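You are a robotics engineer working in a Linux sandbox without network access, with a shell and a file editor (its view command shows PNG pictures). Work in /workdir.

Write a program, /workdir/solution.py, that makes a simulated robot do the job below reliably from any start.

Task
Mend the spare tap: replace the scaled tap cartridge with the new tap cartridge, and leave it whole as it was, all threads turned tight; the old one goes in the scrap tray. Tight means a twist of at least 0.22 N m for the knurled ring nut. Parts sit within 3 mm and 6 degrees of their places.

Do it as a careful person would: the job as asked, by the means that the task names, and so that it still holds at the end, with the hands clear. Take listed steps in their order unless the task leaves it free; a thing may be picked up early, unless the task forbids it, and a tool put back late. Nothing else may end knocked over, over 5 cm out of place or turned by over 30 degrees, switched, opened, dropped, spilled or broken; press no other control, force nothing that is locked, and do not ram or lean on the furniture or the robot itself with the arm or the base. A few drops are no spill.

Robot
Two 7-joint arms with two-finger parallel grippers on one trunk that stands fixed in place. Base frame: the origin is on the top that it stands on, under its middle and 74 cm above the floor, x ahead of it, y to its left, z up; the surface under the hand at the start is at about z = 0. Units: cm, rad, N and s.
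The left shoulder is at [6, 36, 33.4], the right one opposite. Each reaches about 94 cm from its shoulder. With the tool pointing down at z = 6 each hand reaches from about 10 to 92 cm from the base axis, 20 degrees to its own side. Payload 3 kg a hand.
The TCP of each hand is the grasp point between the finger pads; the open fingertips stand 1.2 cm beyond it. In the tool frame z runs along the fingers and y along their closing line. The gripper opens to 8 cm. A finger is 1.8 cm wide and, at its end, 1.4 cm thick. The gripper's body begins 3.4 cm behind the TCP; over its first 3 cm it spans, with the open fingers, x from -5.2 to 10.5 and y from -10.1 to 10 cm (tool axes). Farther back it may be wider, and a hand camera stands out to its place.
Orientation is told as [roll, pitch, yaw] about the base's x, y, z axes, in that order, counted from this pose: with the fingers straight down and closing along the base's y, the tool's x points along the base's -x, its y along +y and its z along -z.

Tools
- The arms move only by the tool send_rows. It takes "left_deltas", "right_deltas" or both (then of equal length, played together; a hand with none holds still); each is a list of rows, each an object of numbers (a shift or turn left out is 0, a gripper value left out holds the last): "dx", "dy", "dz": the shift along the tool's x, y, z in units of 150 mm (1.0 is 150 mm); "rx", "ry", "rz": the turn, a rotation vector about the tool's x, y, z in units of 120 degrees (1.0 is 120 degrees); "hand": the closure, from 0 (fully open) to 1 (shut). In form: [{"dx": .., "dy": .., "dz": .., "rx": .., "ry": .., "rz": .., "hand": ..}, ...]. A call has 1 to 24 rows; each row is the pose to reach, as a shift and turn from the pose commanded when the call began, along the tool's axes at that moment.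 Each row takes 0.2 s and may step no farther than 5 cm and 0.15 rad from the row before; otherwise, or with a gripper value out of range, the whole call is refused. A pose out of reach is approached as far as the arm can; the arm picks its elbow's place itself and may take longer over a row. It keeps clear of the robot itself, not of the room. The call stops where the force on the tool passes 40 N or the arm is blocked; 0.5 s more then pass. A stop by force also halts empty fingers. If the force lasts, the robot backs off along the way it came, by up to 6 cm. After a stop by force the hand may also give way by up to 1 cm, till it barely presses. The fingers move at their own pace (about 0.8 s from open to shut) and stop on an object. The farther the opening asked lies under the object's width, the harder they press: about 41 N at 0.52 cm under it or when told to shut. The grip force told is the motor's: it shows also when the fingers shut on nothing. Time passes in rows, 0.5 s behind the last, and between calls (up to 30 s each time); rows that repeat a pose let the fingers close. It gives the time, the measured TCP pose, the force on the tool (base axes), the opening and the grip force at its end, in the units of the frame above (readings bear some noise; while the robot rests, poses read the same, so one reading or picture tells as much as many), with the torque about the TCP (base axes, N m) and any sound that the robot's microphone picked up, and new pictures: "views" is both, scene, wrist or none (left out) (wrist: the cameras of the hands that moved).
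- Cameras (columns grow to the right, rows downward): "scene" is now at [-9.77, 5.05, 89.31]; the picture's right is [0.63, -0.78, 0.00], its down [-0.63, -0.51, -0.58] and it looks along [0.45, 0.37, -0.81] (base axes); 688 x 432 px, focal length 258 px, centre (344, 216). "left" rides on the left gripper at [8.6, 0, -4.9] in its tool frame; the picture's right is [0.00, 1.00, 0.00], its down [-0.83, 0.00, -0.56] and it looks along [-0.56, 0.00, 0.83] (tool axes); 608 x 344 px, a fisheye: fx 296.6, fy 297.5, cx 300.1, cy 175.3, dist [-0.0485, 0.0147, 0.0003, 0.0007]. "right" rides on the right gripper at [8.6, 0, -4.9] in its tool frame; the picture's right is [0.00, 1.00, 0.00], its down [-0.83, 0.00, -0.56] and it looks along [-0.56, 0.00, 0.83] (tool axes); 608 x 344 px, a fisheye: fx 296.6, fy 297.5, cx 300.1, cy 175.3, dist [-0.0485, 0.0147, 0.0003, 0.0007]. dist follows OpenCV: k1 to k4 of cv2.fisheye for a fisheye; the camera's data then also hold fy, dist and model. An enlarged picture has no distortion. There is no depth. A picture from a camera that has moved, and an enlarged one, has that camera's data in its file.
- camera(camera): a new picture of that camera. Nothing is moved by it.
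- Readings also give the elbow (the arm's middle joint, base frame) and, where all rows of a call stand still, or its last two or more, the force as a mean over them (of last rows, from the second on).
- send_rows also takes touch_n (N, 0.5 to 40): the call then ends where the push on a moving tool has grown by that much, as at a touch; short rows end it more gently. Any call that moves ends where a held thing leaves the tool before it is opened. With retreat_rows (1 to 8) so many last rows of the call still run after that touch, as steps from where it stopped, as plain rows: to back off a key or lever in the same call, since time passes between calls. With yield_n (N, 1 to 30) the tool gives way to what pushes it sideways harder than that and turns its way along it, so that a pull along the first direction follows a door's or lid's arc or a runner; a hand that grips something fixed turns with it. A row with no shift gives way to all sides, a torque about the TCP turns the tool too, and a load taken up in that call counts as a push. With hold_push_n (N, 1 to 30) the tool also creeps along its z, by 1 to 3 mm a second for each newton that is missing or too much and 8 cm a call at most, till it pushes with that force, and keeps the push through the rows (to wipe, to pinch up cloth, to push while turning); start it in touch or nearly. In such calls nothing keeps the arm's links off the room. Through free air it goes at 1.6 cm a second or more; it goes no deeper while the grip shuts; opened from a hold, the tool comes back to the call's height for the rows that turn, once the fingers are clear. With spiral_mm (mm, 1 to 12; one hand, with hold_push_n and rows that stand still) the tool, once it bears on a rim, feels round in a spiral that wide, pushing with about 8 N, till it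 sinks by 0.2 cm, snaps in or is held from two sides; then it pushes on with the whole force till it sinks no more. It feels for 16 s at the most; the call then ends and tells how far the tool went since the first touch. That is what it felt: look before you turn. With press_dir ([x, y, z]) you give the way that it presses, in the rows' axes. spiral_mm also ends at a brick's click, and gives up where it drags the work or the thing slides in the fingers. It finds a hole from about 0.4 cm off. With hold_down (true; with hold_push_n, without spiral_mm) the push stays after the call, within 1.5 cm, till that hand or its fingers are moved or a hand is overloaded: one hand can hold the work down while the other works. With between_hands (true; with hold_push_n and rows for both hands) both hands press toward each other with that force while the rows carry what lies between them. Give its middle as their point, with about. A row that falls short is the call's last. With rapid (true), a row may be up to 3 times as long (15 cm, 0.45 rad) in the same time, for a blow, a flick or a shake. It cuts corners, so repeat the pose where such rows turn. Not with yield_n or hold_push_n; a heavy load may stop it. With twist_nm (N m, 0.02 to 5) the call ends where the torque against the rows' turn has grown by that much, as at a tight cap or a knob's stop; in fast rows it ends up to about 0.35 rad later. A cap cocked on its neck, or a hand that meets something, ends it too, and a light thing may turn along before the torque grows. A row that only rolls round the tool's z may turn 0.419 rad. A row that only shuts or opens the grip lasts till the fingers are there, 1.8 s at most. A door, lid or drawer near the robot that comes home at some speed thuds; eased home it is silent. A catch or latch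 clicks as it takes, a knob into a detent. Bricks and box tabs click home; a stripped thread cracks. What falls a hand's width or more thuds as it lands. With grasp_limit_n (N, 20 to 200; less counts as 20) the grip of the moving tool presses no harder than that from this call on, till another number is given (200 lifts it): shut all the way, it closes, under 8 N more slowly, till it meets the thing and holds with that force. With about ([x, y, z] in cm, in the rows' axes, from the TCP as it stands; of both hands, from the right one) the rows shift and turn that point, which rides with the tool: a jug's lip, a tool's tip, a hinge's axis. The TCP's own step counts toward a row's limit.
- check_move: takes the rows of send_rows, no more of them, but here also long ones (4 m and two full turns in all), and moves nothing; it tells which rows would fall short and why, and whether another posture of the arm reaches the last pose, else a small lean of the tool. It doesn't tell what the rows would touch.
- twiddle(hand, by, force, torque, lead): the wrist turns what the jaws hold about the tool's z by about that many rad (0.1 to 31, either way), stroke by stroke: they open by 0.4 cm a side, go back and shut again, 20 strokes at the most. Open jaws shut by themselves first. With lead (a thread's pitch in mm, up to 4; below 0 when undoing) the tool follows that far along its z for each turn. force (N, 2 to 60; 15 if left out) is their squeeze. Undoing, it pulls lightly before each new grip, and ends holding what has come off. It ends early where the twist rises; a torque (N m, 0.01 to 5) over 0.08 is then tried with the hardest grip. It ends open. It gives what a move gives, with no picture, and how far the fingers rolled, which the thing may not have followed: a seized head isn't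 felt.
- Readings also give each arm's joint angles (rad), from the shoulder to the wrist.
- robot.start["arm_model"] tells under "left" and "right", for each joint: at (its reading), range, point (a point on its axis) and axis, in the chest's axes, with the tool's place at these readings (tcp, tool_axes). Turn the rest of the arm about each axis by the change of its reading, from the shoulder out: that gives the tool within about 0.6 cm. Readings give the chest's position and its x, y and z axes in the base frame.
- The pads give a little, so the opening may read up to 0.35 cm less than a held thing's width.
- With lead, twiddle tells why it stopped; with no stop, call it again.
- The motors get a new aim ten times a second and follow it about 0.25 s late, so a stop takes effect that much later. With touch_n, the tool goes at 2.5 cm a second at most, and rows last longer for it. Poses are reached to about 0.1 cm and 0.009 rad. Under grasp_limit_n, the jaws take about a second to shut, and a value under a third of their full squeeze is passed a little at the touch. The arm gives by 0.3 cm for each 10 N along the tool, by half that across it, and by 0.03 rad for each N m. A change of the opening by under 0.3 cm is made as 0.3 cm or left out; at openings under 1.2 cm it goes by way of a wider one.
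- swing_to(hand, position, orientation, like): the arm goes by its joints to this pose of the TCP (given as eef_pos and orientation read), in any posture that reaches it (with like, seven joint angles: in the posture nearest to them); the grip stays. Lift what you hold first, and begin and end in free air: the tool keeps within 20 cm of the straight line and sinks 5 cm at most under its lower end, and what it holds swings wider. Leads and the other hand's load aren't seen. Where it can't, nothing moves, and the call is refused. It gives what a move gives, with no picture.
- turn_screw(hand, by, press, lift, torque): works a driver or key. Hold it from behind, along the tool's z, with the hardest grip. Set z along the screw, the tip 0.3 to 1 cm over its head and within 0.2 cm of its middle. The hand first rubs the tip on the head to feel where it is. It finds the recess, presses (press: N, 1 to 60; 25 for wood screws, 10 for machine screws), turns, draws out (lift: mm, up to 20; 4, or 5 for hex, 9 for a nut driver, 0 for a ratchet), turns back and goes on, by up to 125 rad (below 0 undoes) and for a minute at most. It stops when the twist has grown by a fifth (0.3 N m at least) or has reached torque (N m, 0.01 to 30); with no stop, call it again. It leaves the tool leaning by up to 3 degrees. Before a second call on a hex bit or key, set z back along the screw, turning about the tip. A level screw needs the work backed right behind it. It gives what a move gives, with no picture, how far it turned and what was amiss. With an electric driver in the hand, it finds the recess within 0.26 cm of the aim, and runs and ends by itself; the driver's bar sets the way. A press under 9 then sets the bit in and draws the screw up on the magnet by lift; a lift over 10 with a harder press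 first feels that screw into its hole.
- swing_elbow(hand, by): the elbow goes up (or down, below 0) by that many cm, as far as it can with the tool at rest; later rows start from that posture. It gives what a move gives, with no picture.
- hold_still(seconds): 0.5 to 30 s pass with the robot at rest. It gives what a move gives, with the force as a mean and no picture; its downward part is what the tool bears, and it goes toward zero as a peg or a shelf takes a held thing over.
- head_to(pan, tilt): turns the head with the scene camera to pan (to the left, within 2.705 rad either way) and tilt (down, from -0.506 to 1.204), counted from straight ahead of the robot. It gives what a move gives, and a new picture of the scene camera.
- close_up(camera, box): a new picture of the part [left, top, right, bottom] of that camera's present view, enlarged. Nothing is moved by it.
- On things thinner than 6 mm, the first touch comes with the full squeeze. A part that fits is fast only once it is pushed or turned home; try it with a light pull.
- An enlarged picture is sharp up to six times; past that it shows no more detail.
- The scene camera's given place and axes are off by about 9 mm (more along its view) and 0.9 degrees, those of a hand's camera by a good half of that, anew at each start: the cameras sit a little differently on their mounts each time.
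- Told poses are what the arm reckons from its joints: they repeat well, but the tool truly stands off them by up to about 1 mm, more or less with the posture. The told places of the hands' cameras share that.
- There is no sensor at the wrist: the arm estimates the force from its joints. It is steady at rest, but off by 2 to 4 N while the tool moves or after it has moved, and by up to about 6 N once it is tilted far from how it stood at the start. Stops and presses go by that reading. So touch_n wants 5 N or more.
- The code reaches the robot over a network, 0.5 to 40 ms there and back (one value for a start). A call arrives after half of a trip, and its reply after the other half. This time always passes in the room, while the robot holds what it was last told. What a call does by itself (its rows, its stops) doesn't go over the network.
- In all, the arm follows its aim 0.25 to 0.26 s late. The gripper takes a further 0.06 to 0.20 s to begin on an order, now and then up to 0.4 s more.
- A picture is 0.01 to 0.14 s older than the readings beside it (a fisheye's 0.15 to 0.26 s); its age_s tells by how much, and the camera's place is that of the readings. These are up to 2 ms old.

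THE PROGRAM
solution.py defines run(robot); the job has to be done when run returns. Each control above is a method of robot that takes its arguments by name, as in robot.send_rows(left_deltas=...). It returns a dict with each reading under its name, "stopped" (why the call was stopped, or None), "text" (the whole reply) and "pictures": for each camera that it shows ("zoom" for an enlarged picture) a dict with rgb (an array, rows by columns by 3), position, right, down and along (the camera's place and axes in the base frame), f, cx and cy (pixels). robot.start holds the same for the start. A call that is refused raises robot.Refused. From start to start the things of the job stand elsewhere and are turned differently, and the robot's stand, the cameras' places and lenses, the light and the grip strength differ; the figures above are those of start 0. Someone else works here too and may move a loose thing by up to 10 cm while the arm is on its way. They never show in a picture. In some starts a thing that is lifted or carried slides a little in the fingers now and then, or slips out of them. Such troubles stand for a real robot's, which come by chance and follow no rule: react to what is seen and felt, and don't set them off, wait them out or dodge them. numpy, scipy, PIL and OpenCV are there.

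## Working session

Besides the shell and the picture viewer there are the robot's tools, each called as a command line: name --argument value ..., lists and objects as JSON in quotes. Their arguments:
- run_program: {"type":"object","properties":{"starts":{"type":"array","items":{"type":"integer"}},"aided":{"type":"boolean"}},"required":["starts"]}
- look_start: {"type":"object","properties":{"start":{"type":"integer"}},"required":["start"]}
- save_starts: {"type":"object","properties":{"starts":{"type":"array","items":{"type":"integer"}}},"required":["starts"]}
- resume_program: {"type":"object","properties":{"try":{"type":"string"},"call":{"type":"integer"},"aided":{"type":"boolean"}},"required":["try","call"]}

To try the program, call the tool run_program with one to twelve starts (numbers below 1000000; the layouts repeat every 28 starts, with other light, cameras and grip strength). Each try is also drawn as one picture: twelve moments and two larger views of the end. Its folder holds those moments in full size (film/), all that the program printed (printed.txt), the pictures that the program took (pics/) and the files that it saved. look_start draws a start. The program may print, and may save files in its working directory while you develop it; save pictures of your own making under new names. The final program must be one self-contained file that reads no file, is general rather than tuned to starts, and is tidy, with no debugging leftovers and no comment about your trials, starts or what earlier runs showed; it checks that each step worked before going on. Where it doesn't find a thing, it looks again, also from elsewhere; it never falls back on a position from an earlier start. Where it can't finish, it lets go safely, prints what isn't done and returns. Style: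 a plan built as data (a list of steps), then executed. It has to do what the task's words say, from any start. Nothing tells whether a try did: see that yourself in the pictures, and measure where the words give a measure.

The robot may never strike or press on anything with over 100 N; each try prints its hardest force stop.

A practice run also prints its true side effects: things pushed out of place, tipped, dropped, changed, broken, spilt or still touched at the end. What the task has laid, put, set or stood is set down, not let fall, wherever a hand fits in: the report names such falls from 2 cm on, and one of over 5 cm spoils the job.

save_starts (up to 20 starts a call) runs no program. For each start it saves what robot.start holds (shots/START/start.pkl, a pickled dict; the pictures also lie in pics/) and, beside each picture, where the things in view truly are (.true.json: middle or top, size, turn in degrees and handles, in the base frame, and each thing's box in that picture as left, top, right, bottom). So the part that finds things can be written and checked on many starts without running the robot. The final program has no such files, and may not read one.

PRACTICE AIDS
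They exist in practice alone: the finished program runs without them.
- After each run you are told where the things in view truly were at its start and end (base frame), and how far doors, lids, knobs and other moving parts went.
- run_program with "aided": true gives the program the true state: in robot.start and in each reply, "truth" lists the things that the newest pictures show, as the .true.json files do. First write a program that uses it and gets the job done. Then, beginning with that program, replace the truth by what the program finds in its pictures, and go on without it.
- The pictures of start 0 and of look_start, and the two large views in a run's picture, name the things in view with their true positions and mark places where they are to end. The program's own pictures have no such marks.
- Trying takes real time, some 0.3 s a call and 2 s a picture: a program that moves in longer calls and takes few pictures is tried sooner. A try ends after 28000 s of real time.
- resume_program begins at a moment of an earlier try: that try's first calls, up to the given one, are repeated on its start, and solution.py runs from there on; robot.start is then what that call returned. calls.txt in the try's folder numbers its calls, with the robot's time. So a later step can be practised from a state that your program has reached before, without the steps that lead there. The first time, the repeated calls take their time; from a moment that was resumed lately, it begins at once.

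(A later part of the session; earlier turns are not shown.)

```bash
cd /workdir; ls; wc -l src/*; cat src/a_base.py src/c_view.py
```

```text
dev
pics
runs
shots
solution.py
src
start0
tune1.txt
tune2.txt
  107 src/a_base.py
  245 src/b_hand.py
  251 src/c_view.py
   65 src/d_room.py
  120 src/e_parts.py
  183 src/f_find.py
  769 src/g_job.py
 1740 total
"""Mend the spare tap: take off handle, dome and ring nut, swap the cartridge, put all back.

Poses are 4 x 4 matrices in the base frame, in cm. A part's frame has its origin under its axis,
z up and x along its lever or key. A hand's frame has its origin at the TCP, z up toward the wrist,
y along the closing line, and the camera on the side of -x.
"""
import re
from collections import namedtuple
from contextlib import suppress
from dataclasses import dataclass, replace
from functools import cached_property
from itertools import islice

import cv2
import numpy as np
from numpy.linalg import inv, norm
from scipy.optimize import least_squares
from scipy.spatial import cKDTree
from scipy.spatial.transform import Rotation

PI = np.pi
UP = np.array([0.0, 0.0, 1.0])


class Setback(Exception):
    """A step went wrong in a way that a new try may mend."""


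class Misheld(Setback):
    """A part lies in the fingers so that it has to be put down and taken anew."""


class Failure(Exception):
    """The job cannot be finished."""


# ---------------------------------------------------------------- poses

def rotation(vector):
    return Rotation.from_rotvec(vector).as_matrix()


def pose(at=(0, 0, 0), yaw=0.0, lean=(0, 0)):
    """A frame turned by yaw about the vertical, then leant by a level rotation vector."""
    frame = np.eye(4)
    frame[:3, :3] = rotation([lean[0], lean[1], 0]) @ rotation([0, 0, yaw])
    frame[:3, 3] = at
    return frame


def lean_of(frame):
    up = frame[:3, 2]
    side = np.hypot(up[0], up[1])
    if side < 1e-9:
        return np.array([0.0 if up[2] > 0 else PI, 0.0])
    return np.array([-up[1], up[0]]) * np.arctan2(side, up[2]) / side


def yaw_of(frame):
    level = pose(lean=-lean_of(frame)) @ frame
    return np.arctan2(level[1, 0], level[0, 0])


def tilt_of(frame):
    return norm(lean_of(frame))


def place_of(frame):
    return frame[:3, 3]


def apart(one, other):
    """The level distance between two frames."""
    return norm((place_of(one) - place_of(other))[:2])


def raised(frame, by):
    return pose((0, 0, by)) @ frame


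def backed(frame, by):
    """A hand's pose, drawn back along its own axis."""
    return frame @ pose((0, 0, by))


def pitched(angle):
    return pose(lean=(0, angle))


def wrap(angle):
    return (angle + PI) % (2 * PI) - PI


def carry(frame, points):
    return np.asarray(points, float) @ frame[:3, :3].T + frame[:3, 3]


def grid(*axes):
    return np.stack(np.meshgrid(*axes, indexing='ij'), -1).reshape(-1, len(axes))


def span(reach, step):
    """Evenly spaced values from -reach to reach, with 0 among them."""
    count = int(np.ceil(reach / step - 1e-9))
    return np.linspace(-reach, reach, 2 * count + 1)


# ---------------------------------------------------------------- pictures

def told_frame(picture):
    frame = pose(picture['position'])
    axes = np.stack([picture['right'], picture['down'], picture['along']], 1)
    frame[:3, :3] = Rotation.from_matrix(axes).as_matrix()
    return frame


def nudge(change):
    """A frame from a shift and a rotation vector."""
    frame = pose(change[:3])
    frame[:3, :3] = rotation(change[3:])
    return frame


def blur(image, sigma):
    return cv2.GaussianBlur(image, (0, 0), sigma)


def disc(radius):
    size = 2 * int(round(radius)) + 1
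    return cv2.getStructuringElement(cv2.MORPH_ELLIPSE, (size, size))


def sample(image, pixels):
    """The image's values at pixels of any array shape; zero outside it."""
    flat = np.asarray(pixels, np.float32).reshape(-1, 2)
    padded = np.resize(flat, (len(flat) // 2048 + 1, 2048, 2))
    values = cv2.remap(image, padded, None, cv2.INTER_LINEAR).reshape(-1, *image.shape[2:])
    return values[:len(flat)].reshape(*pixels.shape[:-1], *image.shape[2:])


class View:
    """A picture with its camera, and the solids (shape, pose) that the hand carries before it."""

    def __init__(self, picture, mount=np.eye(4), screens=(), cast=(0, 0, 0)):
        self.rgb = np.asarray(picture['rgb'], np.uint8)
        self.told = told_frame(picture)
        self.frame = self.told @ mount
        self.screens, self.cast = list(screens), np.float32(cast)
        self.f = picture['f']
        self.focal = np.array([picture['f'], picture.get('fy', picture['f'])])
        self.centre = np.array([picture['cx'], picture['cy']])
        self.bend = picture['dist'] if picture.get('model') == 'fisheye' else None
        self.fields = {}

    @property
    def eye(self):
        return place_of(self.frame)

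    def project(self, points):
        local = (points - self.eye) @ self.frame[:3, :3]
        if self.bend is None:
            return local[..., :2] / np.maximum(local[..., 2:], 1e-3) * self.focal + self.centre
        off = np.hypot(local[..., :1], local[..., 1:2]) + 1e-9
        angle = np.arctan2(off, local[..., 2:])
        angle = angle * np.polyval([*self.bend[::-1], 1], angle * angle)
        return local[..., :2] * angle / off * self.focal + self.centre

    def shows(self, pixels):
        return np.all((pixels > 3) & (pixels < np.array(self.rgb.shape[1::-1]) - 4), axis=-1)

    def scale_at(self, point):
        """Pixels for each cm at a point."""
        depth = norm(point - self.eye)
        return self.f / (depth if self.bend is not None else max((point - self.eye) @ self.frame[:3, 2], 1.0))

    @cached_property
    def shade(self):
        """Logarithmic colours, in which a shadow changes all channels alike."""
        return np.log(blur(self.rgb.astype(np.float32), 1.0) + 12)

    @cached_property
    def tints(self):
        """The same without the colour cast of camera and light."""
        return self.shade - self.cast

    @cached_property
    def detail(self):
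        grey = self.shade.mean(2)
        return grey - blur(grey, 2.5)

    @cached_property
    def clear(self):
        """1 where the picture shows the room, 0 at its dark rim and on the screens."""
        mask = (self.rgb.max(2) > 3).astype(np.uint8)
        mask = cv2.morphologyEx(mask, cv2.MORPH_CLOSE, disc(6))
        for shape, at in self.screens:
            for piece in shape.pieces:
                corners = self.project(carry(at, piece))
                cv2.fillConvexPoly(mask, cv2.convexHull(np.clip(corners, -3000, 3000).astype(np.int32)), 0)
        return cv2.erode(mask, disc(8), borderValue=0).astype(np.float32)

    def edges(self, sigma=0):
        """Edge strength (0 to 1) times the doubled direction of the edge's normal, spread by sigma pixels."""
        if not self.fields:
            du, dv = (cv2.Sobel(self.shade, cv2.CV_32F, *order, scale=1 / 8) for order in ((1, 0), (0, 1)))
            field = np.dstack([(du * du - dv * dv).sum(2), 2 * (du * dv).sum(2)])
            size = norm(field, axis=2) + 1e-12
            steep = np.sqrt(size)
            crest = (steep / cv2.dilate(steep, disc(2))) ** 4
            floor = max(3.5 * np.median(steep), 0.012)
            self.fields[0] = field * (crest / (size + floor ** 2))[..., None].astype(np.float32)
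        if sigma not in self.fields:
            self.fields[sigma] = blur(self.fields[0], sigma) * np.float32(np.hypot(sigma, 0.7) / 0.7)
        return self.fields[sigma]


# ---------------------------------------------------------------- shapes, and fitting them to pictures

class Shape:
    """A solid made of a turned profile, (radius, height) from the foot round the outside, and of boxes.

    rings are further level circles, (centre, radius), that show on it.
    """

    CELL = 0.02

    def __init__(self, profile=(), boxes=(), rings=(), step=0.15):
        self.profile = np.array(profile, float).reshape(-1, 2)
        self.boxes = [(frame, inv(frame), np.array(half)) for frame, half in boxes]
        self.section = np.zeros((1, 1), np.uint8)
        points, tangents, rings, self.flanks = [], [], list(rings), np.zeros((0, 4))
        if len(profile):
            self.section = np.zeros((self.profile.max(0)[::-1] / self.CELL + 4).astype(int), np.uint8)
            cv2.fillPoly(self.section, [np.rint(self.profile / self.CELL + [0, 1]).astype(np.int32)], 1)
            self.section = cv2.erode(self.section, disc(2))
            runs = np.roll(self.profile, -1, 0) - self.profile
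            slopes = np.arctan2(runs[:, 1], runs[:, 0])
            for (radius, height), run, slope, before in zip(self.profile, runs, slopes, np.roll(slopes, 1)):
                for part in np.arange(0.5, max(norm(run) / step, 1)) / max(np.ceil(norm(run) / step), 1):
                    self.flanks = np.vstack([self.flanks, [*((radius, height) + part * run), np.sin(slope), -np.cos(slope)]])
                if radius > 0 and abs(wrap(slope - before)) > 0.4:
                    rings.append(((0, 0, height), radius))
        for centre, radius in rings:
            ring = np.exp(2j * PI * np.linspace(0, 1, max(int(2 * PI * radius / step), 20), endpoint=False))
            points.append(np.stack([ring.real, ring.imag, np.zeros(len(ring))], 1) * radius + centre)
            tangents.append(np.stack([-ring.imag, ring.real, np.zeros(len(ring))], 1))
        self.pieces = [np.concatenate(points)] if points else []
        for frame, _, half in self.boxes:
            self.pieces.append(carry(frame, grid(*[(-size, size) for size in half])))
            for axis in range(3):
                lines = [span(half[k] - step / 2, step) if k == axis else [-half[k], half[k]] for k in range(3)]
                points.append(carry(frame, grid(*lines)))
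                tangents.append(np.tile(frame[:3, axis], (len(points[-1]), 1)))
        self.creases = np.concatenate(points), np.concatenate(tangents)
        self.reach = norm(self.creases[0], axis=1).max()

    def holds(self, points):
        cell = np.rint(np.stack([points[..., 2] / self.CELL + 1, np.hypot(points[..., 0], points[..., 1]) / self.CELL]))
        rows, columns = (np.clip(index, 0, size - 1).astype(int) for index, size in zip(cell, self.section.shape))
        inside = self.section[rows, columns] > 0
        for _, back, half in self.boxes:
            inside |= np.all(np.abs(carry(back, points)) < half - 0.02, axis=-1)
        return inside

    def hides(self, points, eye):
        toward = (eye - points) / norm(eye - points, axis=1, keepdims=True)
        nearest = -np.sum(points * toward, 1)
        close = norm(points + nearest[:, None] * toward, axis=1) < self.reach + 0.5
        steps = np.maximum(nearest[close, None] - self.reach, 0) + np.arange(0, 2 * self.reach, 0.17)
        hidden = np.zeros(len(points), bool)
        hidden[close] = self.holds(points[close, None] + steps[..., None] * toward[close, None]).any(1)
        return hidden

    def outline(self, view, frame, most=1000, screens=()):
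        """Points and tangents, in the shape's frame, of the edges that a view would show."""
        eye = carry(inv(frame), view.eye)
        radius, height, out, up = self.flanks[np.abs(self.flanks[:, 2]) > 0.05].T
        cosine = (radius - up * (eye[2] - height) / out) / max(np.hypot(*eye[:2]), 1e-6)
        points, tangents = [self.creases[0]], [self.creases[1]]
        for sign in (1, -1):
            side = np.exp(1j * (np.arctan2(eye[1], eye[0]) + sign * np.arccos(np.clip(cosine, -1, 1))))
            limb = np.stack([radius * side.real, radius * side.imag, height], 1)
            along = np.cross(np.stack([out * side.real, out * side.imag, up], 1), eye - limb)
            points.append(limb[np.abs(cosine) < 1])
            tangents.append((along / norm(along, axis=1, keepdims=True))[np.abs(cosine) < 1])
        points, tangents = np.concatenate(points), np.concatenate(tangents)
        every = max(len(points) // (2 * most), 1)
        points, tangents = points[::every], tangents[::every]
        ray = (eye - points) / norm(eye - points, axis=1, keepdims=True)
        seen = view.shows(view.project(carry(frame, points))) & (np.abs(np.sum(ray * tangents, 1)) < 0.93)
        for shape, at in [(self, frame), *view.screens, *screens]:
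            seen[seen] = ~shape.hides(carry(inv(at) @ frame, points[seen]), carry(inv(at), view.eye))
        return points[seen], tangents[seen]


class Group:
    """Shapes that keep their places in one frame, among other solids (shape, pose) that may hide them."""

    def __init__(self, members, screens=()):
        self.members, self.screens = list(members), list(screens)

    def outline(self, view, frame, most=1000):
        points, tangents = [], []
        for shape, at in self.members:
            others = [(other, frame @ place) for other, place in self.members if other is not shape]
            own, along = shape.outline(view, frame @ at, most, others + self.screens)
            points.append(carry(at, own))
            tangents.append(along @ at[:3, :3].T)
        return np.concatenate(points), np.concatenate(tangents)


def trace(view, frames, points, tangents):
    """Pixels and unit normals of an outline, for one pose or a stack of poses."""
    turned = np.swapaxes(frames[..., :3, :3], -1, -2)
    placed = points @ turned + frames[..., None, :3, 3]
    pixels = view.project(placed)
    along = view.project(placed + 0.02 * tangents @ turned) - pixels
    return pixels, along[..., ::-1] * [1, -1] / (norm(along, axis=-1, keepdims=True) + 1e-9)


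def response(field, pixels, normals):
    """How well the picture's edges at the pixels agree with the normals."""
    value = sample(field, pixels)
    u, v = normals[..., 0], normals[..., 1]
    return np.minimum(value[..., 0] * (u * u - v * v) + value[..., 1] * 2 * u * v, 1.0)


def refine(views, shape, frame, freedom, pivot=None, reach=0.3):
    """Draw a pose onto the pictures' edges; gives it with a score from 0 to 1.

    freedom: how far it may shift along and turn about the axes of pivot (its own frame if left out).
    """
    pivot = frame if pivot is None else pivot
    freedom, change, local = np.array(freedom, float), np.zeros(6), inv(pivot) @ frame
    free = np.flatnonzero(freedom)
    for number, width in enumerate(np.geomspace(reach, 0.02, 9)):
        if number % 3 == 0:
            outlines = [shape.outline(view, frame) for view in views]
        slopes, misses, found = [np.diag(1 / freedom[free])], [-change[free] / freedom[free]], []
        for view, outline in zip(views, outlines):
            scale = view.scale_at(place_of(frame))
            sigma = max(width * scale, 1.0)
            pixels, normals = trace(view, frame, *outline)
            offsets = span(2.5 * sigma, 0.7)
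            agree = response(view.edges(), pixels[:, None] + offsets[:, None] * normals[:, None], normals[:, None])
            agree = np.maximum(agree, 0) * np.exp(-0.5 * (offsets / (1.3 * sigma)) ** 2)
            weight = agree ** 4 + 1e-12
            found.append(agree.max(1))
            trust = found[-1] / (4 * sigma)
            moved = np.stack([pivot @ nudge(change + 1e-3 * np.eye(6)[k]) @ local for k in free])
            slopes.append(trust[:, None] * np.sum((trace(view, moved, *outline)[0] - pixels) * normals, -1).T * 1e3)
            misses.append(trust * (weight @ offsets) / weight.sum(1))
        change[free] += np.linalg.lstsq(np.concatenate(slopes), np.concatenate(misses), rcond=None)[0]
        frame = pivot @ nudge(change) @ local
    found = np.concatenate(found)
    return frame, found.sum() / (len(found) + 15)
```

```bash
cd /workdir; cat src/d_room.py src/e_parts.py
```

```text
# ---------------------------------------------------------------- room for the hand

class Block:
    """An obstacle: a rounded rectangle in plan, solid from the table up to its top."""

    def __init__(self, frame, half, radius, top):
        self.back = inv(pose((*place_of(frame)[:2], 0), yaw_of(frame)))
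        self.half, self.radius, self.top = np.array(half, float), radius, top

    def beside(self, points):
        over = np.abs(carry(self.back, points)[..., :2]) - self.half
        return norm(np.maximum(over, 0), axis=-1) + np.minimum(over.max(-1), 0) - self.radius

    def distance(self, points):
        side, above = self.beside(points), points[..., 2] - self.top
        return np.hypot(np.maximum(side, 0), np.maximum(above, 0)) + np.minimum(np.maximum(side, above), 0)


class Heap:
    """An obstacle known by points on it, each the top of a column that stands on the table."""

    def __init__(self, points, cell):
        cells = np.unique(np.round(points / cell), axis=0) * cell
        columns = [cells[cells[:, 2] >= drop] - drop * UP for drop in np.arange(0, cells[:, 2].max() + 0.1, 2 * cell)]
        self.tree = cKDTree(np.unique(np.concatenate(columns), axis=0))
        self.feet = cKDTree(cells[:, :2])
        self.margin, self.top = cell / 2, cells[:, 2].max()

    def beside(self, points):
        return self.feet.query(points[..., :2])[0] - self.margin

    def distance(self, points):
        return np.minimum(self.tree.query(points, distance_upper_bound=4)[0], 4) - self.margin


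def clearance(obstacles, points):
    """The least distance between points and obstacles, counted up to 3 cm."""
    return min(obstacle.distance(points[points[:, 2] < obstacle.top + 3]).min(initial=3.0) for obstacle in obstacles)


def slab(xs, ys, z, step=1.0):
    return grid(*[np.linspace(a, b, int(np.ceil(abs(b - a) / step)) + 1) for a, b in (xs, ys)], [z])


HAND_BODY = np.concatenate([
    slab((-3.2, 3.2), (-10.1, 10.1), 3.4, 1.3),         # the gripper's body
    slab((3.2, 5.2), (-2.2, 2.2), 3.4),                 # the box on its back
    slab((-11.5, -3.2), (-2.2, 2.2), 3.6, 1.3),         # the camera
    slab((-7.0, 7.0), (-8.0, 8.0), 11.0, 2.7)])         # the wrist


def hand_points(gap):
    """Points all over the underside of a hand."""
    inner = gap / 2
    finger = np.concatenate([slab((-0.9, 0.9), (inner, inner + 1.4), -1.2, 0.9),
                             slab((-1.0, 1.0), (inner + 1.2, inner + 2.2), 1.0),
                             slab((-1.0, 1.0), (inner + 2.2, inner + 3.2), 2.4)])
    return np.concatenate([HAND_BODY, finger, finger * [1, -1, 1]])


def hand_bulk(gap):
    """Points all through a hand."""
    return np.concatenate([hand_points(gap)] + [HAND_BODY + rise * UP for rise in (1.5, 3, 4.5, 6)])


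# ---------------------------------------------------------------- the parts

Grip = namedtuple('Grip', 'height width yaws along', defaults=[None, 0.0])      # without yaws: all round
Grasp = namedtuple('Grasp', 'frame width cost')         # frame: the hand's pose in the part's frame


@dataclass(eq=False)
class Part:
    name: str
    shape: Shape
    seat: np.ndarray        # its pose in the tap's frame
    entry: float            # how far it rises from there till it is clear of the tap
    grips: list             # the first serves for mounting
    tint: object = None     # a measure of its colour

    def __post_init__(self):
        self.keyed = bool(self.shape.boxes)
        self.round = Shape(self.shape.profile)
        self.points = self.shape.creases[0][::3]
        self.height = self.points[:, 2].max()
        self.radius, length = self.shape.profile.max(0)
        self.middle = UP * length / 2
        self.rests = [pose()] + [pose((0, 0, self.radius), yaw) @ pitched(PI / 2) @ pose(-self.middle)
                                 for yaw in np.arange(16) * PI / 8]
        if length < 2 * self.radius:
            self.rests.append(pose((0, 0, length)) @ pitched(PI))

    def limit(self, freedom):
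        """A freedom of movement, without the yaw if that does not show."""
        return np.array(freedom) * [1, 1, 1, 1, 1, self.keyed]

    def among(self, screens):
        return Group([(self.shape, np.eye(4))], screens)

    def grasps(self, up=UP, leans=(0,)):
        """The grasps that come from about one direction, and in which only the finger pads meet the part."""
        for rank, grip in enumerate(self.grips):
            for number, yaw in enumerate(grip.yaws or np.arctan2(up[1], up[0]) + ALL_ROUND):
                line = pose((grip.along, 0, grip.height), yaw)
                ahead, _, above = up @ line[:3, :3]
                for lean in leans:
                    frame = line @ pitched(np.arctan2(ahead, above) + lean)
                    x, y, z = carry(inv(frame), self.points).T
                    struck = (z > 3.1) | ((np.abs(x) < 1.15) & (z > -1.35) & (np.abs(y) > grip.width / 2 + 0.35))
                    if up @ frame[:3, 2] > 0.7 and not struck.any():
                        yield Grasp(frame, grip.width, rank + 3 * abs(lean) + 0.1 * number * bool(grip.yaws))

    def square_grasps(self):
        """The grasps along its axis in which it is taken off the tap and put on."""
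        return [grasp for grasp in self.grasps() if grasp.cost < 1]

    def stands_with(self, grasp):
        """Whether a hand that holds it so can stand it upright on the table."""
        return tilt_of(grasp.frame) < 0.6 and carry(grasp.frame, hand_points(grasp.width + 2))[:, 2].min() > 0.1

    def partners(self, held):
        """The grasps in which a second hand can take it from a first one, and stand it upright."""
        first = cKDTree(carry(held.frame, hand_bulk(held.width)))
        for grasp in self.grasps(leans=(0, 0.4)):
            bulk = hand_bulk(grasp.width + 1.4)
            if self.stands_with(grasp) and all(first.query(carry(backed(grasp.frame, by), bulk))[0].min() > 1.0
                                               for by in (0, 1.5, 3)):
                yield grasp


def box(at, half, pitch=0.0):
    return pose(at) @ pitched(pitch), half


def finger_shape(gap):
    return Shape(boxes=[box((0, side * (gap / 2 + out), z), half) for side in (1, -1) for out, z, half in
                        ((0.7, -0.15, (0.9, 0.7, 1.05)), (1.8, 1.5, (1.05, 0.8, 0.6)), (2.6, 2.9, (1.05, 0.9, 0.8)))],
                 step=0.6)


def redness(tints):
    return tints[..., 0] - tints[..., 1] - np.abs(tints[..., 1] - tints[..., 2])


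def blueness(tints):
    return 1.5 * (tints[..., 2] - tints[..., 1])


def yellowness(tints):
    return tints[..., 1] - tints[..., 2]


ALL_ROUND = np.arange(12) * PI / 6
DOTS = np.array([(0, -0.5, 2.6), (0, 0.5, 2.6)])        # the red and the blue dot on the handle
HUB = [(2.1, 0)] + [(2.1 * np.cos(a) ** 0.8, 1.91 + 0.7 * np.sin(a) ** 0.9) for a in np.linspace(0, PI / 2, 24)]

HANDLE = Part('handle', Shape([(0, 0)] + HUB, [box((4.96, 0, 2.58), (3.4, 0.87, 0.18), -0.16)],
                              [(dot, 0.21) for dot in DOTS] * 3),
              pose((0, 0, 13.4)), 1.6,
              [Grip(1.6, 4.17, [0, 0.3, -0.3]), Grip(1.6, 4.17), Grip(0.8, 4.17), Grip(2.7, 1.74, [0, PI], along=5.5)])
DOME = Part('dome cover', Shape([(2.1, 0), (2.37, 0), (2.37, 1.73), (1.88, 2.21), (1.04, 2.21), (1.04, 1.65),
                                 (2.1, 1.65)]),
            pose((0, 0, 11.2)), 3.8, [Grip(1.6, 4.66), Grip(0.65, 4.66)])
NUT = Part('ring nut', Shape([(1.27, 0), (1.57, 0), (1.64, 0.83), (1.86, 0.83), (1.86, 2.19), (1.81, 2.33),
                              (1.27, 2.33)]),
           pose((0, 0, 10.4)), 4.6, [Grip(2.3, 3.76), Grip(1.5, 3.76), Grip(0.8, 3.76)], yellowness)
NEW = Part('new cartridge', Shape([(0, 0), (1.75, 0), (1.75, 3.74), (1.2, 3.74), (1.2, 5.89), (1.1, 5.99), (0, 5.99)],
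                                  [box((0, 0, 7.14), (0.45, 0.45, 1.14)), box((1.81, 0, 2.09), (0.25, 0.24, 1.66))]),
           pose((0, 0, 6.6), PI / 2), 4.6,
           [Grip(7.6, 0.85, [0, PI / 2, PI, -PI / 2]), Grip(5.5, 2.37), Grip(1.9, 3.55)], blueness)
OLD = replace(NEW, name='scaled cartridge', tint=None)

BODY = Shape([(1.8, 8.6), (2.35, 8.6), (2.35, 11.2), (1.8, 11.2)])
BASE = Shape([(0, 2), (2.35, 2), (2.35, 8.6), (0, 8.6)], [box((0, 0, 1), (5.5, 4.5, 1))], step=0.3)
SPOUT = Shape(boxes=[box((8.4, 0, 7.4), (6.3, 1.1, 1.1), -0.2)], step=0.6)
TAP_TOP = 15.0                      # of the cartridge's stem
THREAD, PITCH = 0.45, 0.15          # the ring nut's travel, and its share for each turn
TIGHT = 0.22                        # N m
BASE_HALF = (5.5, 4.5)
TRAY_HALF, TRAY_FLOOR = np.array([6.75, 5.0]), 0.4

RESTING = (0.5, 0.5, 0.03, 0, 0, 0.1)           # how a part that was put down may differ from a guess
FALLEN = (0.5, 0.5, 0.4, 0.15, 0.15, 0.15)      # and one that fell
```

```bash
cd /workdir; cat src/b_hand.py src/f_find.py
```

```text
# ---------------------------------------------------------------- the hands

class Link:
    """The robot with its newest readings."""

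    def __init__(self, robot):
        self.robot = robot
        self.reading = robot.start
        self.heard = ''

    def call(self, name, **arguments):
        try:
            reply = getattr(self.robot, name)(**arguments)
        except self.robot.Refused as refusal:
            raise Setback(f'{name} was refused: {refusal}') from None
        if 'left_eef_pos' in reply:
            self.reading = reply
        self.heard += ' '.join(re.findall(r'heard: .*', reply['text']))
        return reply


class Hand:
    """One arm, moved in base-frame poses. `aim` follows the pose that it was last told."""

    FLIP = np.array([-1.0, 1.0, -1.0])      # between the hand's frame and the tool's axes
    CAMERA = np.array([[0, 0.8268, 0.5625, -8.6], [1, 0, 0, 0], [0, 0.5625, -0.8268, 4.9], [0, 0, 0, 1]])
    UPPER_ARM, FOREARM = 32.7, 39.3

    def __init__(self, link, side):
        self.link, self.side = link, side
        start = link.robot.start
        model = start['arm_model'][side]
        self.shoulder = np.add(model['point'][0], start['chest position'])[:2]
        self.shoulder_height = model['point'][1][2] + start['chest position'][2]
        self.wrist_range = np.array(model['range'][6])
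        self.stroke = self.wrist_range + [0.45, -0.45]
        self.sense = 1 if side == 'left' else -1        # wrist angle gained for each rad of yaw
        self.lens = start['pictures'][side]
        self.mount = np.eye(4)                          # the camera's offset from its told place
        self.calibrated = False
        first = View(self.lens)
        self.cast = np.median(first.shade[first.clear > 0], 0)
        self.rested = None                              # the reading after the last pause
        self.part, self.width = None, 0.0               # what it holds, and how wide that is
        self.load = self.gripped = None                 # the part's pose in the hand: now, and when it was taken
        self.offset = np.zeros(3)                       # from the told TCP to the pictures' frame
        miss, along = first.eye - place_of(self.pose @ self.CAMERA), first.frame[:3, 2]
        self.camera = self.CAMERA @ pose(UP * miss[2] / along[2])       # it may sit farther along its view
        self.offset = first.eye - place_of(self.pose @ self.camera)
        self.aim = self.pose

    def read(self, name):
        return np.array(self.link.reading[f'{self.side}_{name}'], float)

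    @property
    def pose(self):
        frame = pose(self.read('eef_pos') + self.offset)
        frame[:3, :3] = Rotation.from_euler('xyz', self.read('orientation')).as_matrix()
        return frame

    @property
    def gap(self):
        return float(self.read('finger_gap'))

    @property
    def wrist(self):
        return self.read('joint angles')[6]

    def bearing(self, frame):
        """Direction from the shoulder to the wrist when the hand has this pose."""
        x, y = carry(frame, [0, 0, 20.7])[:2] - self.shoulder
        return np.arctan2(y, x)

    def wrist_at(self, goal):
        """The wrist angle to expect at a pose, taken the way round that suits the joint's range."""
        turn = yaw_of(goal) - self.bearing(goal) - yaw_of(self.aim) + self.bearing(self.aim)
        middle = self.wrist_range.mean()
        return middle + wrap(self.wrist + self.sense * turn - middle)

    def wrist_room(self, goal):
        angle = self.wrist_at(goal)
        return min(angle - self.wrist_range[0], self.wrist_range[1] - angle)

    def turn_to(self, goal):
        return abs(self.wrist_at(goal) - self.wrist)

    def route(self, goals, step=4.0, turn_step=0.125, start=None):
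        """Poses along straight lines through the goals."""
        poses, start = [], self.aim if start is None else start
        for goal in goals:
            turn = (self.sense * (self.wrist_at(goal) - self.wrist_at(start))
                    + self.bearing(goal) - self.bearing(start))
            shift, lean = place_of(goal) - place_of(start), lean_of(goal) - lean_of(start)
            count = max(1, int(np.ceil(max(norm(shift) / step, np.hypot(turn, norm(lean)) / turn_step))))
            poses += [pose(place_of(start) + part * shift, yaw_of(start) + part * turn, lean_of(start) + part * lean)
                      for part in np.arange(1, count + 1) / count]
            start = goal
        return poses

    def raise_elbow(self):
        """Bring an elbow that has drifted aside, toward the walls, back over the arm."""
        x, y = self.read('elbow')[:2] - self.shoulder
        bearing = self.bearing(self.aim)
        if abs(y * np.cos(bearing) - x * np.sin(bearing)) > 8 and tilt_of(self.aim) < 0.6:
            self.link.call('swing_elbow', hand=self.side, by=15)

    def swing(self, goal, posture):
        """Go to a pose by the joints, ending near a posture."""
        angles = Rotation.from_matrix(goal[:3, :3]).as_euler('xyz')
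        self.link.call('swing_to', hand=self.side, position=(place_of(goal) - self.offset).tolist(),
                       orientation=angles.tolist(), like=list(posture))
        self.aim = self.pose

    def rows(self, poses):
        rows, turn = [], np.zeros(3)
        for frame in poses:
            change = inv(self.aim) @ frame
            least = Rotation.from_matrix(change[:3, :3]).as_rotvec()
            whole = 2 * PI * least / max(norm(least), 1e-9)
            turn = min((least, least - whole, least + whole), key=lambda other: norm(other - turn))
            values = np.r_[place_of(change) * self.FLIP / 15, turn * self.FLIP / np.radians(120)]
            rows.append(dict(zip(('dx', 'dy', 'dz', 'rx', 'ry', 'rz'), map(float, values))))
        return rows

    def arm_at(self, goal):
        """How far the arm is stretched at a pose (1: straight), and how far its wrist is bent down."""
        wrist = carry(goal, [0, 0, 20.7]) - [*self.shoulder, self.shoulder_height]
        level = wrist - goal[:3, 2] * (wrist @ goal[:3, 2])
        wrist -= 8.8 * level / norm(level)
        length, out = norm(wrist), wrist[:2] / norm(wrist[:2])
        at_wrist = np.arccos(min((length ** 2 + self.FOREARM ** 2 - self.UPPER_ARM ** 2) / (2 * length * self.FOREARM), 1))
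        forearm_slope = np.arcsin(wrist[2] / length) - at_wrist - 0.2
        return length / (self.FOREARM + self.UPPER_ARM), forearm_slope - np.arctan2(-goal[2, 2], -goal[:2, 2] @ out)

    def suits(self, *goals):
        """A quick guess whether poses are within the arm's length and the wrist's range."""
        for goal in goals:
            stretch, bend = self.arm_at(goal)
            if self.wrist_room(goal) < 0.3 or not 0.29 < stretch < 0.985 or bend < 0.15:
                return False
        return True

    @property
    def folded(self):
        """Whether the wrist has turned over, after which it cannot point the hand down everywhere."""
        twist, bend = self.read('joint angles')[4:6]
        return abs(twist) > 2.0 or bend < 0

    def reaches(self, *goals):
        rows = self.rows(self.route(goals, 60.0, 0.8))
        reply = self.link.call('check_move', **{self.side + '_deltas': rows})
        return 'every row is in reach' in reply['text']

    def play(self, poses, closure=None, **options):
        """Run through the poses. The reply gains 'short': whether the hand ended off its way."""
        for first in range(0, len(poses), 24):
            batch = poses[first:first + 24]
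            rows = self.rows(batch)
            if closure is not None:
                rows = [dict(row, hand=float(closure)) for row in rows]
            reply = self.link.call('send_rows', **{self.side + '_deltas': rows}, **options)
            short = bool(reply['stopped']) or 'out of reach' in reply['text']
            self.aim = self.pose if short or 'hold_push_n' in options else batch[-1]
            if short:
                break
        if self.part and not self.grips():
            raise Setback(f'the {self.part.name} left the fingers')
        return dict(reply, short=short)

    def move(self, *goals, step=4.0, **options):
        """A move that is meant to touch nothing."""
        reply = self.play(self.route(goals, step), **options)
        if reply['short']:
            raise Setback(f"the {self.side} hand was held up: {reply['stopped'] or 'out of reach'}")

    def rise_to(self, height):
        self.play(self.route([raised(self.aim, max(height - place_of(self.aim)[2], 0))]))

    def settle(self, goal):
        """Make up for what a free hand is still off its goal."""
        self.aim = self.pose
        if norm(place_of(goal) - place_of(self.aim)) > 0.05:
            self.move(goal, step=1.0)

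    def feel(self, goal, force, step):
        """Go toward a pose until something is touched; tells whether it was."""
        return bool(self.play(self.route([goal], step), touch_n=force)['stopped'])

    def press(self, force, **options):
        return self.play([self.aim] * 4, hold_push_n=force, **options)

    def roll(self, angle, rise=0.0, step=0.4, **options):
        """Turn about the hand's own axis, anticlockwise from above."""
        count = max(1, int(np.ceil(abs(angle) / step)))
        parts = np.arange(1, count + 1) / count
        return self.play([self.aim @ pose((0, 0, rise * part), angle * part) for part in parts], **options)

    def open(self, gap=8.0):
        self.part = None
        if abs(self.gap - gap) > 0.25:
            self.play([self.aim], closure=np.clip(1 - gap / 8, 0, 1))
        if norm(place_of(self.pose) - place_of(self.aim)) > 0.15:
            self.aim = self.pose

    def shut(self, force=200):
        self.play([self.aim], closure=1, grasp_limit_n=force)

    def holds(self, part, load):
        self.part, self.load, self.gripped = part, load, load

    def grips(self):
        return abs(self.gap - self.width) < 0.45

    @property
    def grasp(self):
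        return Grasp(inv(self.load), self.width, 0)

    def points(self, wider=0.0):
        """Points on the hand and on what it holds."""
        load = [carry(self.load, self.part.points)] if self.part else []
        return np.concatenate([hand_points(self.gap + wider)] + load)

    def picture(self, name, **arguments):
        """A view taken at rest."""
        if self.link.reading is not self.rested:
            self.rested = self.link.call('hold_still', seconds=0.5)
        picture = next(iter(self.link.call(name, camera=self.side, **arguments)['pictures'].values()))
        screens = [(finger_shape(self.gap), self.pose)]
        if self.part:
            screens.append((self.part.shape, self.pose @ self.load))
        return View(picture, self.mount, screens, self.cast)

    def view(self):
        return self.picture('camera')

    def zoom(self, point, radius):
        """An enlarged view of a ball round a point."""
        eye = View(self.lens)
        eye.frame = self.pose @ self.camera @ self.mount
        height, width = self.lens['rgb'].shape[:2]
        half = int(np.clip(eye.f * radius / norm(point - place_of(eye.frame)), 50, height // 2 - 1))
        u, v = np.clip(eye.project(point), half, [width - half, height - half]).astype(int).tolist()
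        return self.picture('close_up', box=[u - half, v - half, u + half, v + half])


# ---------------------------------------------------------------- finding things

SEEN = 0.17         # the least score of a fit that is believed


class Plan:
    """A square level patch, sampled in cells: what a picture shows there."""

    def __init__(self, centre, reach, cell):
        self.centre, self.ticks = np.array(centre, float), span(reach, cell)
        self.cell = self.ticks[1] - self.ticks[0]
        self.points = (grid(self.ticks, self.ticks, [0]) + centre).reshape(len(self.ticks), -1, 3)

    def of(self, view, image):
        return sample(image, view.project(self.points))

    def peaks(self, values, apart, count):
        """The highest local maxima, as (value, point)."""
        top = np.argwhere((values >= cv2.dilate(values, disc(apart / self.cell))) & (values > 0))
        top = sorted(map(tuple, top), key=lambda cell: -values[cell])[:count]
        return [(values[cell], self.points[cell]) for cell in top]


def find_dots(view, centre, reach):
    """Where the handle's red and blue dot lie on a level patch, or None."""
    plan = Plan(centre, reach, 0.03)
    red, green, blue = np.moveaxis(plan.of(view, view.shade), 2, 0)
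    ring = disc(15) - np.pad(disc(12), 3)
    spots = []
    for tint in (red - green, blue - red):
        tint = blur(tint, 1.0)
        spots.append([])
        for strength, point in plan.peaks(blur(tint, 2.0) - cv2.dilate(tint, ring) - 0.05, 0.4, 8):
            off = norm(plan.points - point, axis=2)
            edge = (np.median(tint[off < 0.13]) + np.median(tint[(off > 0.35) & (off < 0.45)])) / 2
            spots[-1].append((strength, plan.points[(off < 0.4) & (tint > edge)].mean(0)))
    pairs = [(a * b, one, other) for a, one in spots[0] for b, other in spots[1] if abs(norm(one - other) - 1) < 0.2]
    best = max(pairs, key=lambda pair: pair[0], default=(0,))
    return np.array(best[1:]) if best[0] > 0.02 else None


def pose_from_dots(red, blue):
    across = blue - red
    return pose((red + blue) / 2 - [0, 0, DOTS[0, 2]], np.arctan2(-across[0], across[1]))


def solve_mount(sightings, points):
    """The camera's offset from its told place, from level points seen in several views.

    sightings: (view, pixels of the points); points: a first guess, with the right heights.
    Gives the offset, the points and the misfit in cm.
    """
    def unpack(values):
        return nudge(values[:6]), np.c_[values[6:].reshape(-1, 2), points[:, 2]]

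    def misses(values):
        mount, places = unpack(values)
        errors = [values[:6] / [0.6, 0.6, 0.9, 0.009, 0.009, 0.009]]
        for view, pixels in sightings:
            view.frame = view.told @ mount
            errors.append((view.project(places) - pixels).ravel() / view.scale_at(places[0]) / 0.012)
        return np.concatenate(errors)

    best = least_squares(misses, np.r_[np.zeros(6), points[:, :2].ravel()]).x
    return (*unpack(best), 0.012 * np.sqrt(np.mean(misses(best)[6:] ** 2)))


def relief(views):
    """Points on whatever stands on the table, from the agreement of the first view with two close to it."""
    first = views[0]
    ahead = first.frame[:3, 2]
    plan, wide = (Plan(first.eye - ahead * first.eye[2] / ahead[2], reach, 0.25) for reach in (38, 48))
    layers = [np.dstack([wide.of(view, view.detail), wide.of(view, view.clear)]) for view in views]
    heights, scores = np.arange(-1.2, 24, 0.4), []
    for height in heights:
        cuts = []
        for view, layer in zip(views, layers):
            near, grow = 1 - height / first.eye[2], view.eye[2] / (view.eye[2] - height)
            corner = view.eye + (first.eye + (plan.points[0, 0] - first.eye) * near - view.eye) * grow
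            row, column, _ = (corner - wide.points[0, 0]) / wide.cell
            warp = np.array([[near * grow, 0, column], [0, near * grow, row]])
            cuts.append(cv2.warpAffine(layer, warp, plan.points.shape[:2], flags=cv2.WARP_INVERSE_MAP + 1))
        power = [blur(cut[..., 0] ** 2, 3) + 1e-4 for cut in cuts]
        scores.append(np.min([blur(cuts[i][..., 0] * cuts[i - 1][..., 0], 3) / np.sqrt(power[i] * power[i - 1])
                              * cuts[i][..., 1] for i in range(len(cuts))], 0))
    scores = np.array(scores)
    height, best = heights[scores.argmax(0)].astype(np.float32), scores.max(0)
    rival = np.where(np.abs(heights[:, None, None] - height) > 2.1, scores, 0).max(0)
    sure = (best > 0.75) & (best > rival + 0.06) & (height > 1.3) & (np.abs(cuts[0][..., 0]) > 0.025)
    sure &= np.abs(cv2.medianBlur(height, 5) - height) < 0.7
    points = first.eye + (plan.points[sure] - first.eye) * (1 - height[sure, None] / first.eye[2])
    close, around = (cKDTree(points).query_ball_point(points, radius, return_length=True) for radius in (1, 3))
    return points[(close > 8) & (around > 4 * points[:, 2])]


def scan(views, shape, turn, plan, width):
    """For each cell of a plan, how well the views show a shape that is turned so and shifted there."""
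    places = plan.points.reshape(-1, 3)
    scores = np.zeros(len(places))
    for view in views:
        tiles = np.round((places - plan.centre) @ [1, 1j, 0] / (0.3 * norm(view.eye - plan.centre)))
        for tile in np.unique(tiles):
            here = places[tiles == tile]
            frame = pose(here.mean(0)) @ turn
            points, tangents = shape.outline(view, frame, 70)
            if len(points):
                field = view.edges(max(round(width * view.scale_at(place_of(frame))), 1))
                pixels = view.project(carry(turn, points) + here[:, None])
                agree = response(field, pixels, trace(view, frame, points, tangents)[1])
                scores[tiles == tile] += agree.sum(1) / (len(points) + 10)
    return (scores / len(views)).reshape(plan.points.shape[:2])


def find_tray(views, centre, reach):
    """The pose of the red tray, or None."""
    plan = Plan(centre * [1, 1, 0] + [0, 0, 1.4], reach + 9, 0.25)
    votes = [plan.of(view, (np.clip((redness(view.shade) - 0.2) * 5, 0, 1) - 0.4) * view.clear) for view in views]
    votes = np.sum(votes, 0) / np.maximum(np.sum([plan.of(view, view.clear) for view in views], 0), 1)
    window, best = Plan((0, 0, 0), 10, 0.25).points, (0.2, None)
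    for yaw in np.arange(0, PI, 0.05):
        beside = Block(pose(yaw=yaw), TRAY_HALF, 0, 0).beside(window)
        kernel = np.float32(beside < 0) - np.float32((beside >= 0) & (beside < 1.2))
        for score, point in plan.peaks(cv2.filter2D(votes, -1, kernel / np.sum(beside < 0)), 5, 1):
            best = max(best, (score, pose(point * [1, 1, 0], yaw)), key=lambda pair: pair[0])
    return best[1]


def find_turn(views, part, frame):
    """The yaw of a standing part at which its key or lever shows best."""
    marks = Group([(Shape(boxes=[(at, half) for at, _, half in part.shape.boxes]), np.eye(4))], [(part.round, frame)])

    def evidence(turned):
        total = 0
        for view in views:
            field = view.edges(max(round(0.1 * view.scale_at(place_of(frame))), 1))
            total += np.sum(response(field, *trace(view, turned, *marks.outline(view, turned))) - 0.12)
        return total

    return max((frame @ pose(yaw=yaw) for yaw in np.arange(0, 2 * PI, 0.09)), key=evidence)


def colour_match(views, part, points):
    """From 0.1 to 1: how well the colour round the points is that of the part."""
    if part.tint is None:
        return np.ones(points.shape[:-1])
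    found = []
    for view in views:
        scale = view.scale_at(points.reshape(-1, 3).mean(0))
        near = cv2.dilate(blur(part.tint(view.tints), max(0.1 * scale, 1)), np.ones((int(3 * scale),) * 2, np.uint8))
        found.append(sample(near, view.project(points)))
    return np.clip((np.sort(found, 0)[len(found) // 2:].mean(0) - 0.25) / 0.45, 0.1, 1)


def fit_part(views, part, guess, freedom, screens):
    """A part's pose from a rough guess, whose turn about the part's axis may be wrong, as (score, pose)."""
    def fit(shape, start):
        return refine(views, Group([(shape, np.eye(4))], screens), start, freedom, pose(carry(start, part.middle)))

    fits = [fit(part.shape, guess)]
    if part.keyed:
        frame, score = fit(part.round, guess)
        if score > 0.12:
            fits.append(fit(part.shape, find_turn(views, part, frame)))
    frame, score = max(fits, key=lambda each: each[1])
    return score * colour_match(views, part, carry(frame, [part.middle]))[0] ** 0.5, frame


def guess_part(views, room, part, centre, reach, rests):
    """Rough poses at which a part may rest near a point, the likeliest first."""
    cell = np.clip(reach / 15, 0.15, 0.3)
    plan = Plan(centre * [1, 1, 0], reach, cell)
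    plan.points[..., 2] = room.ground(plan.points)
    middles = plan.points + 1.5 * UP
    vacant = np.min([thing.distance(middles) for thing in room.obstacles(part, tray=False)], 0) > 0.9
    weight = colour_match(views, part, middles) * vacant
    guesses = [(score, pose(place) @ rest) for rest in rests for score, place
               in plan.peaks(scan(views, part.round, rest, plan, 0.6 * cell) * weight, min(reach / 5, 2), 4)]
    return [frame for _, frame in sorted(guesses, key=lambda guess: -guess[0])]


def best_fit(fits):
    """The pose with the best score, or None if that is too poor to be believed."""
    return max([(SEEN, None), *fits], key=lambda fit: fit[0])[1]
```

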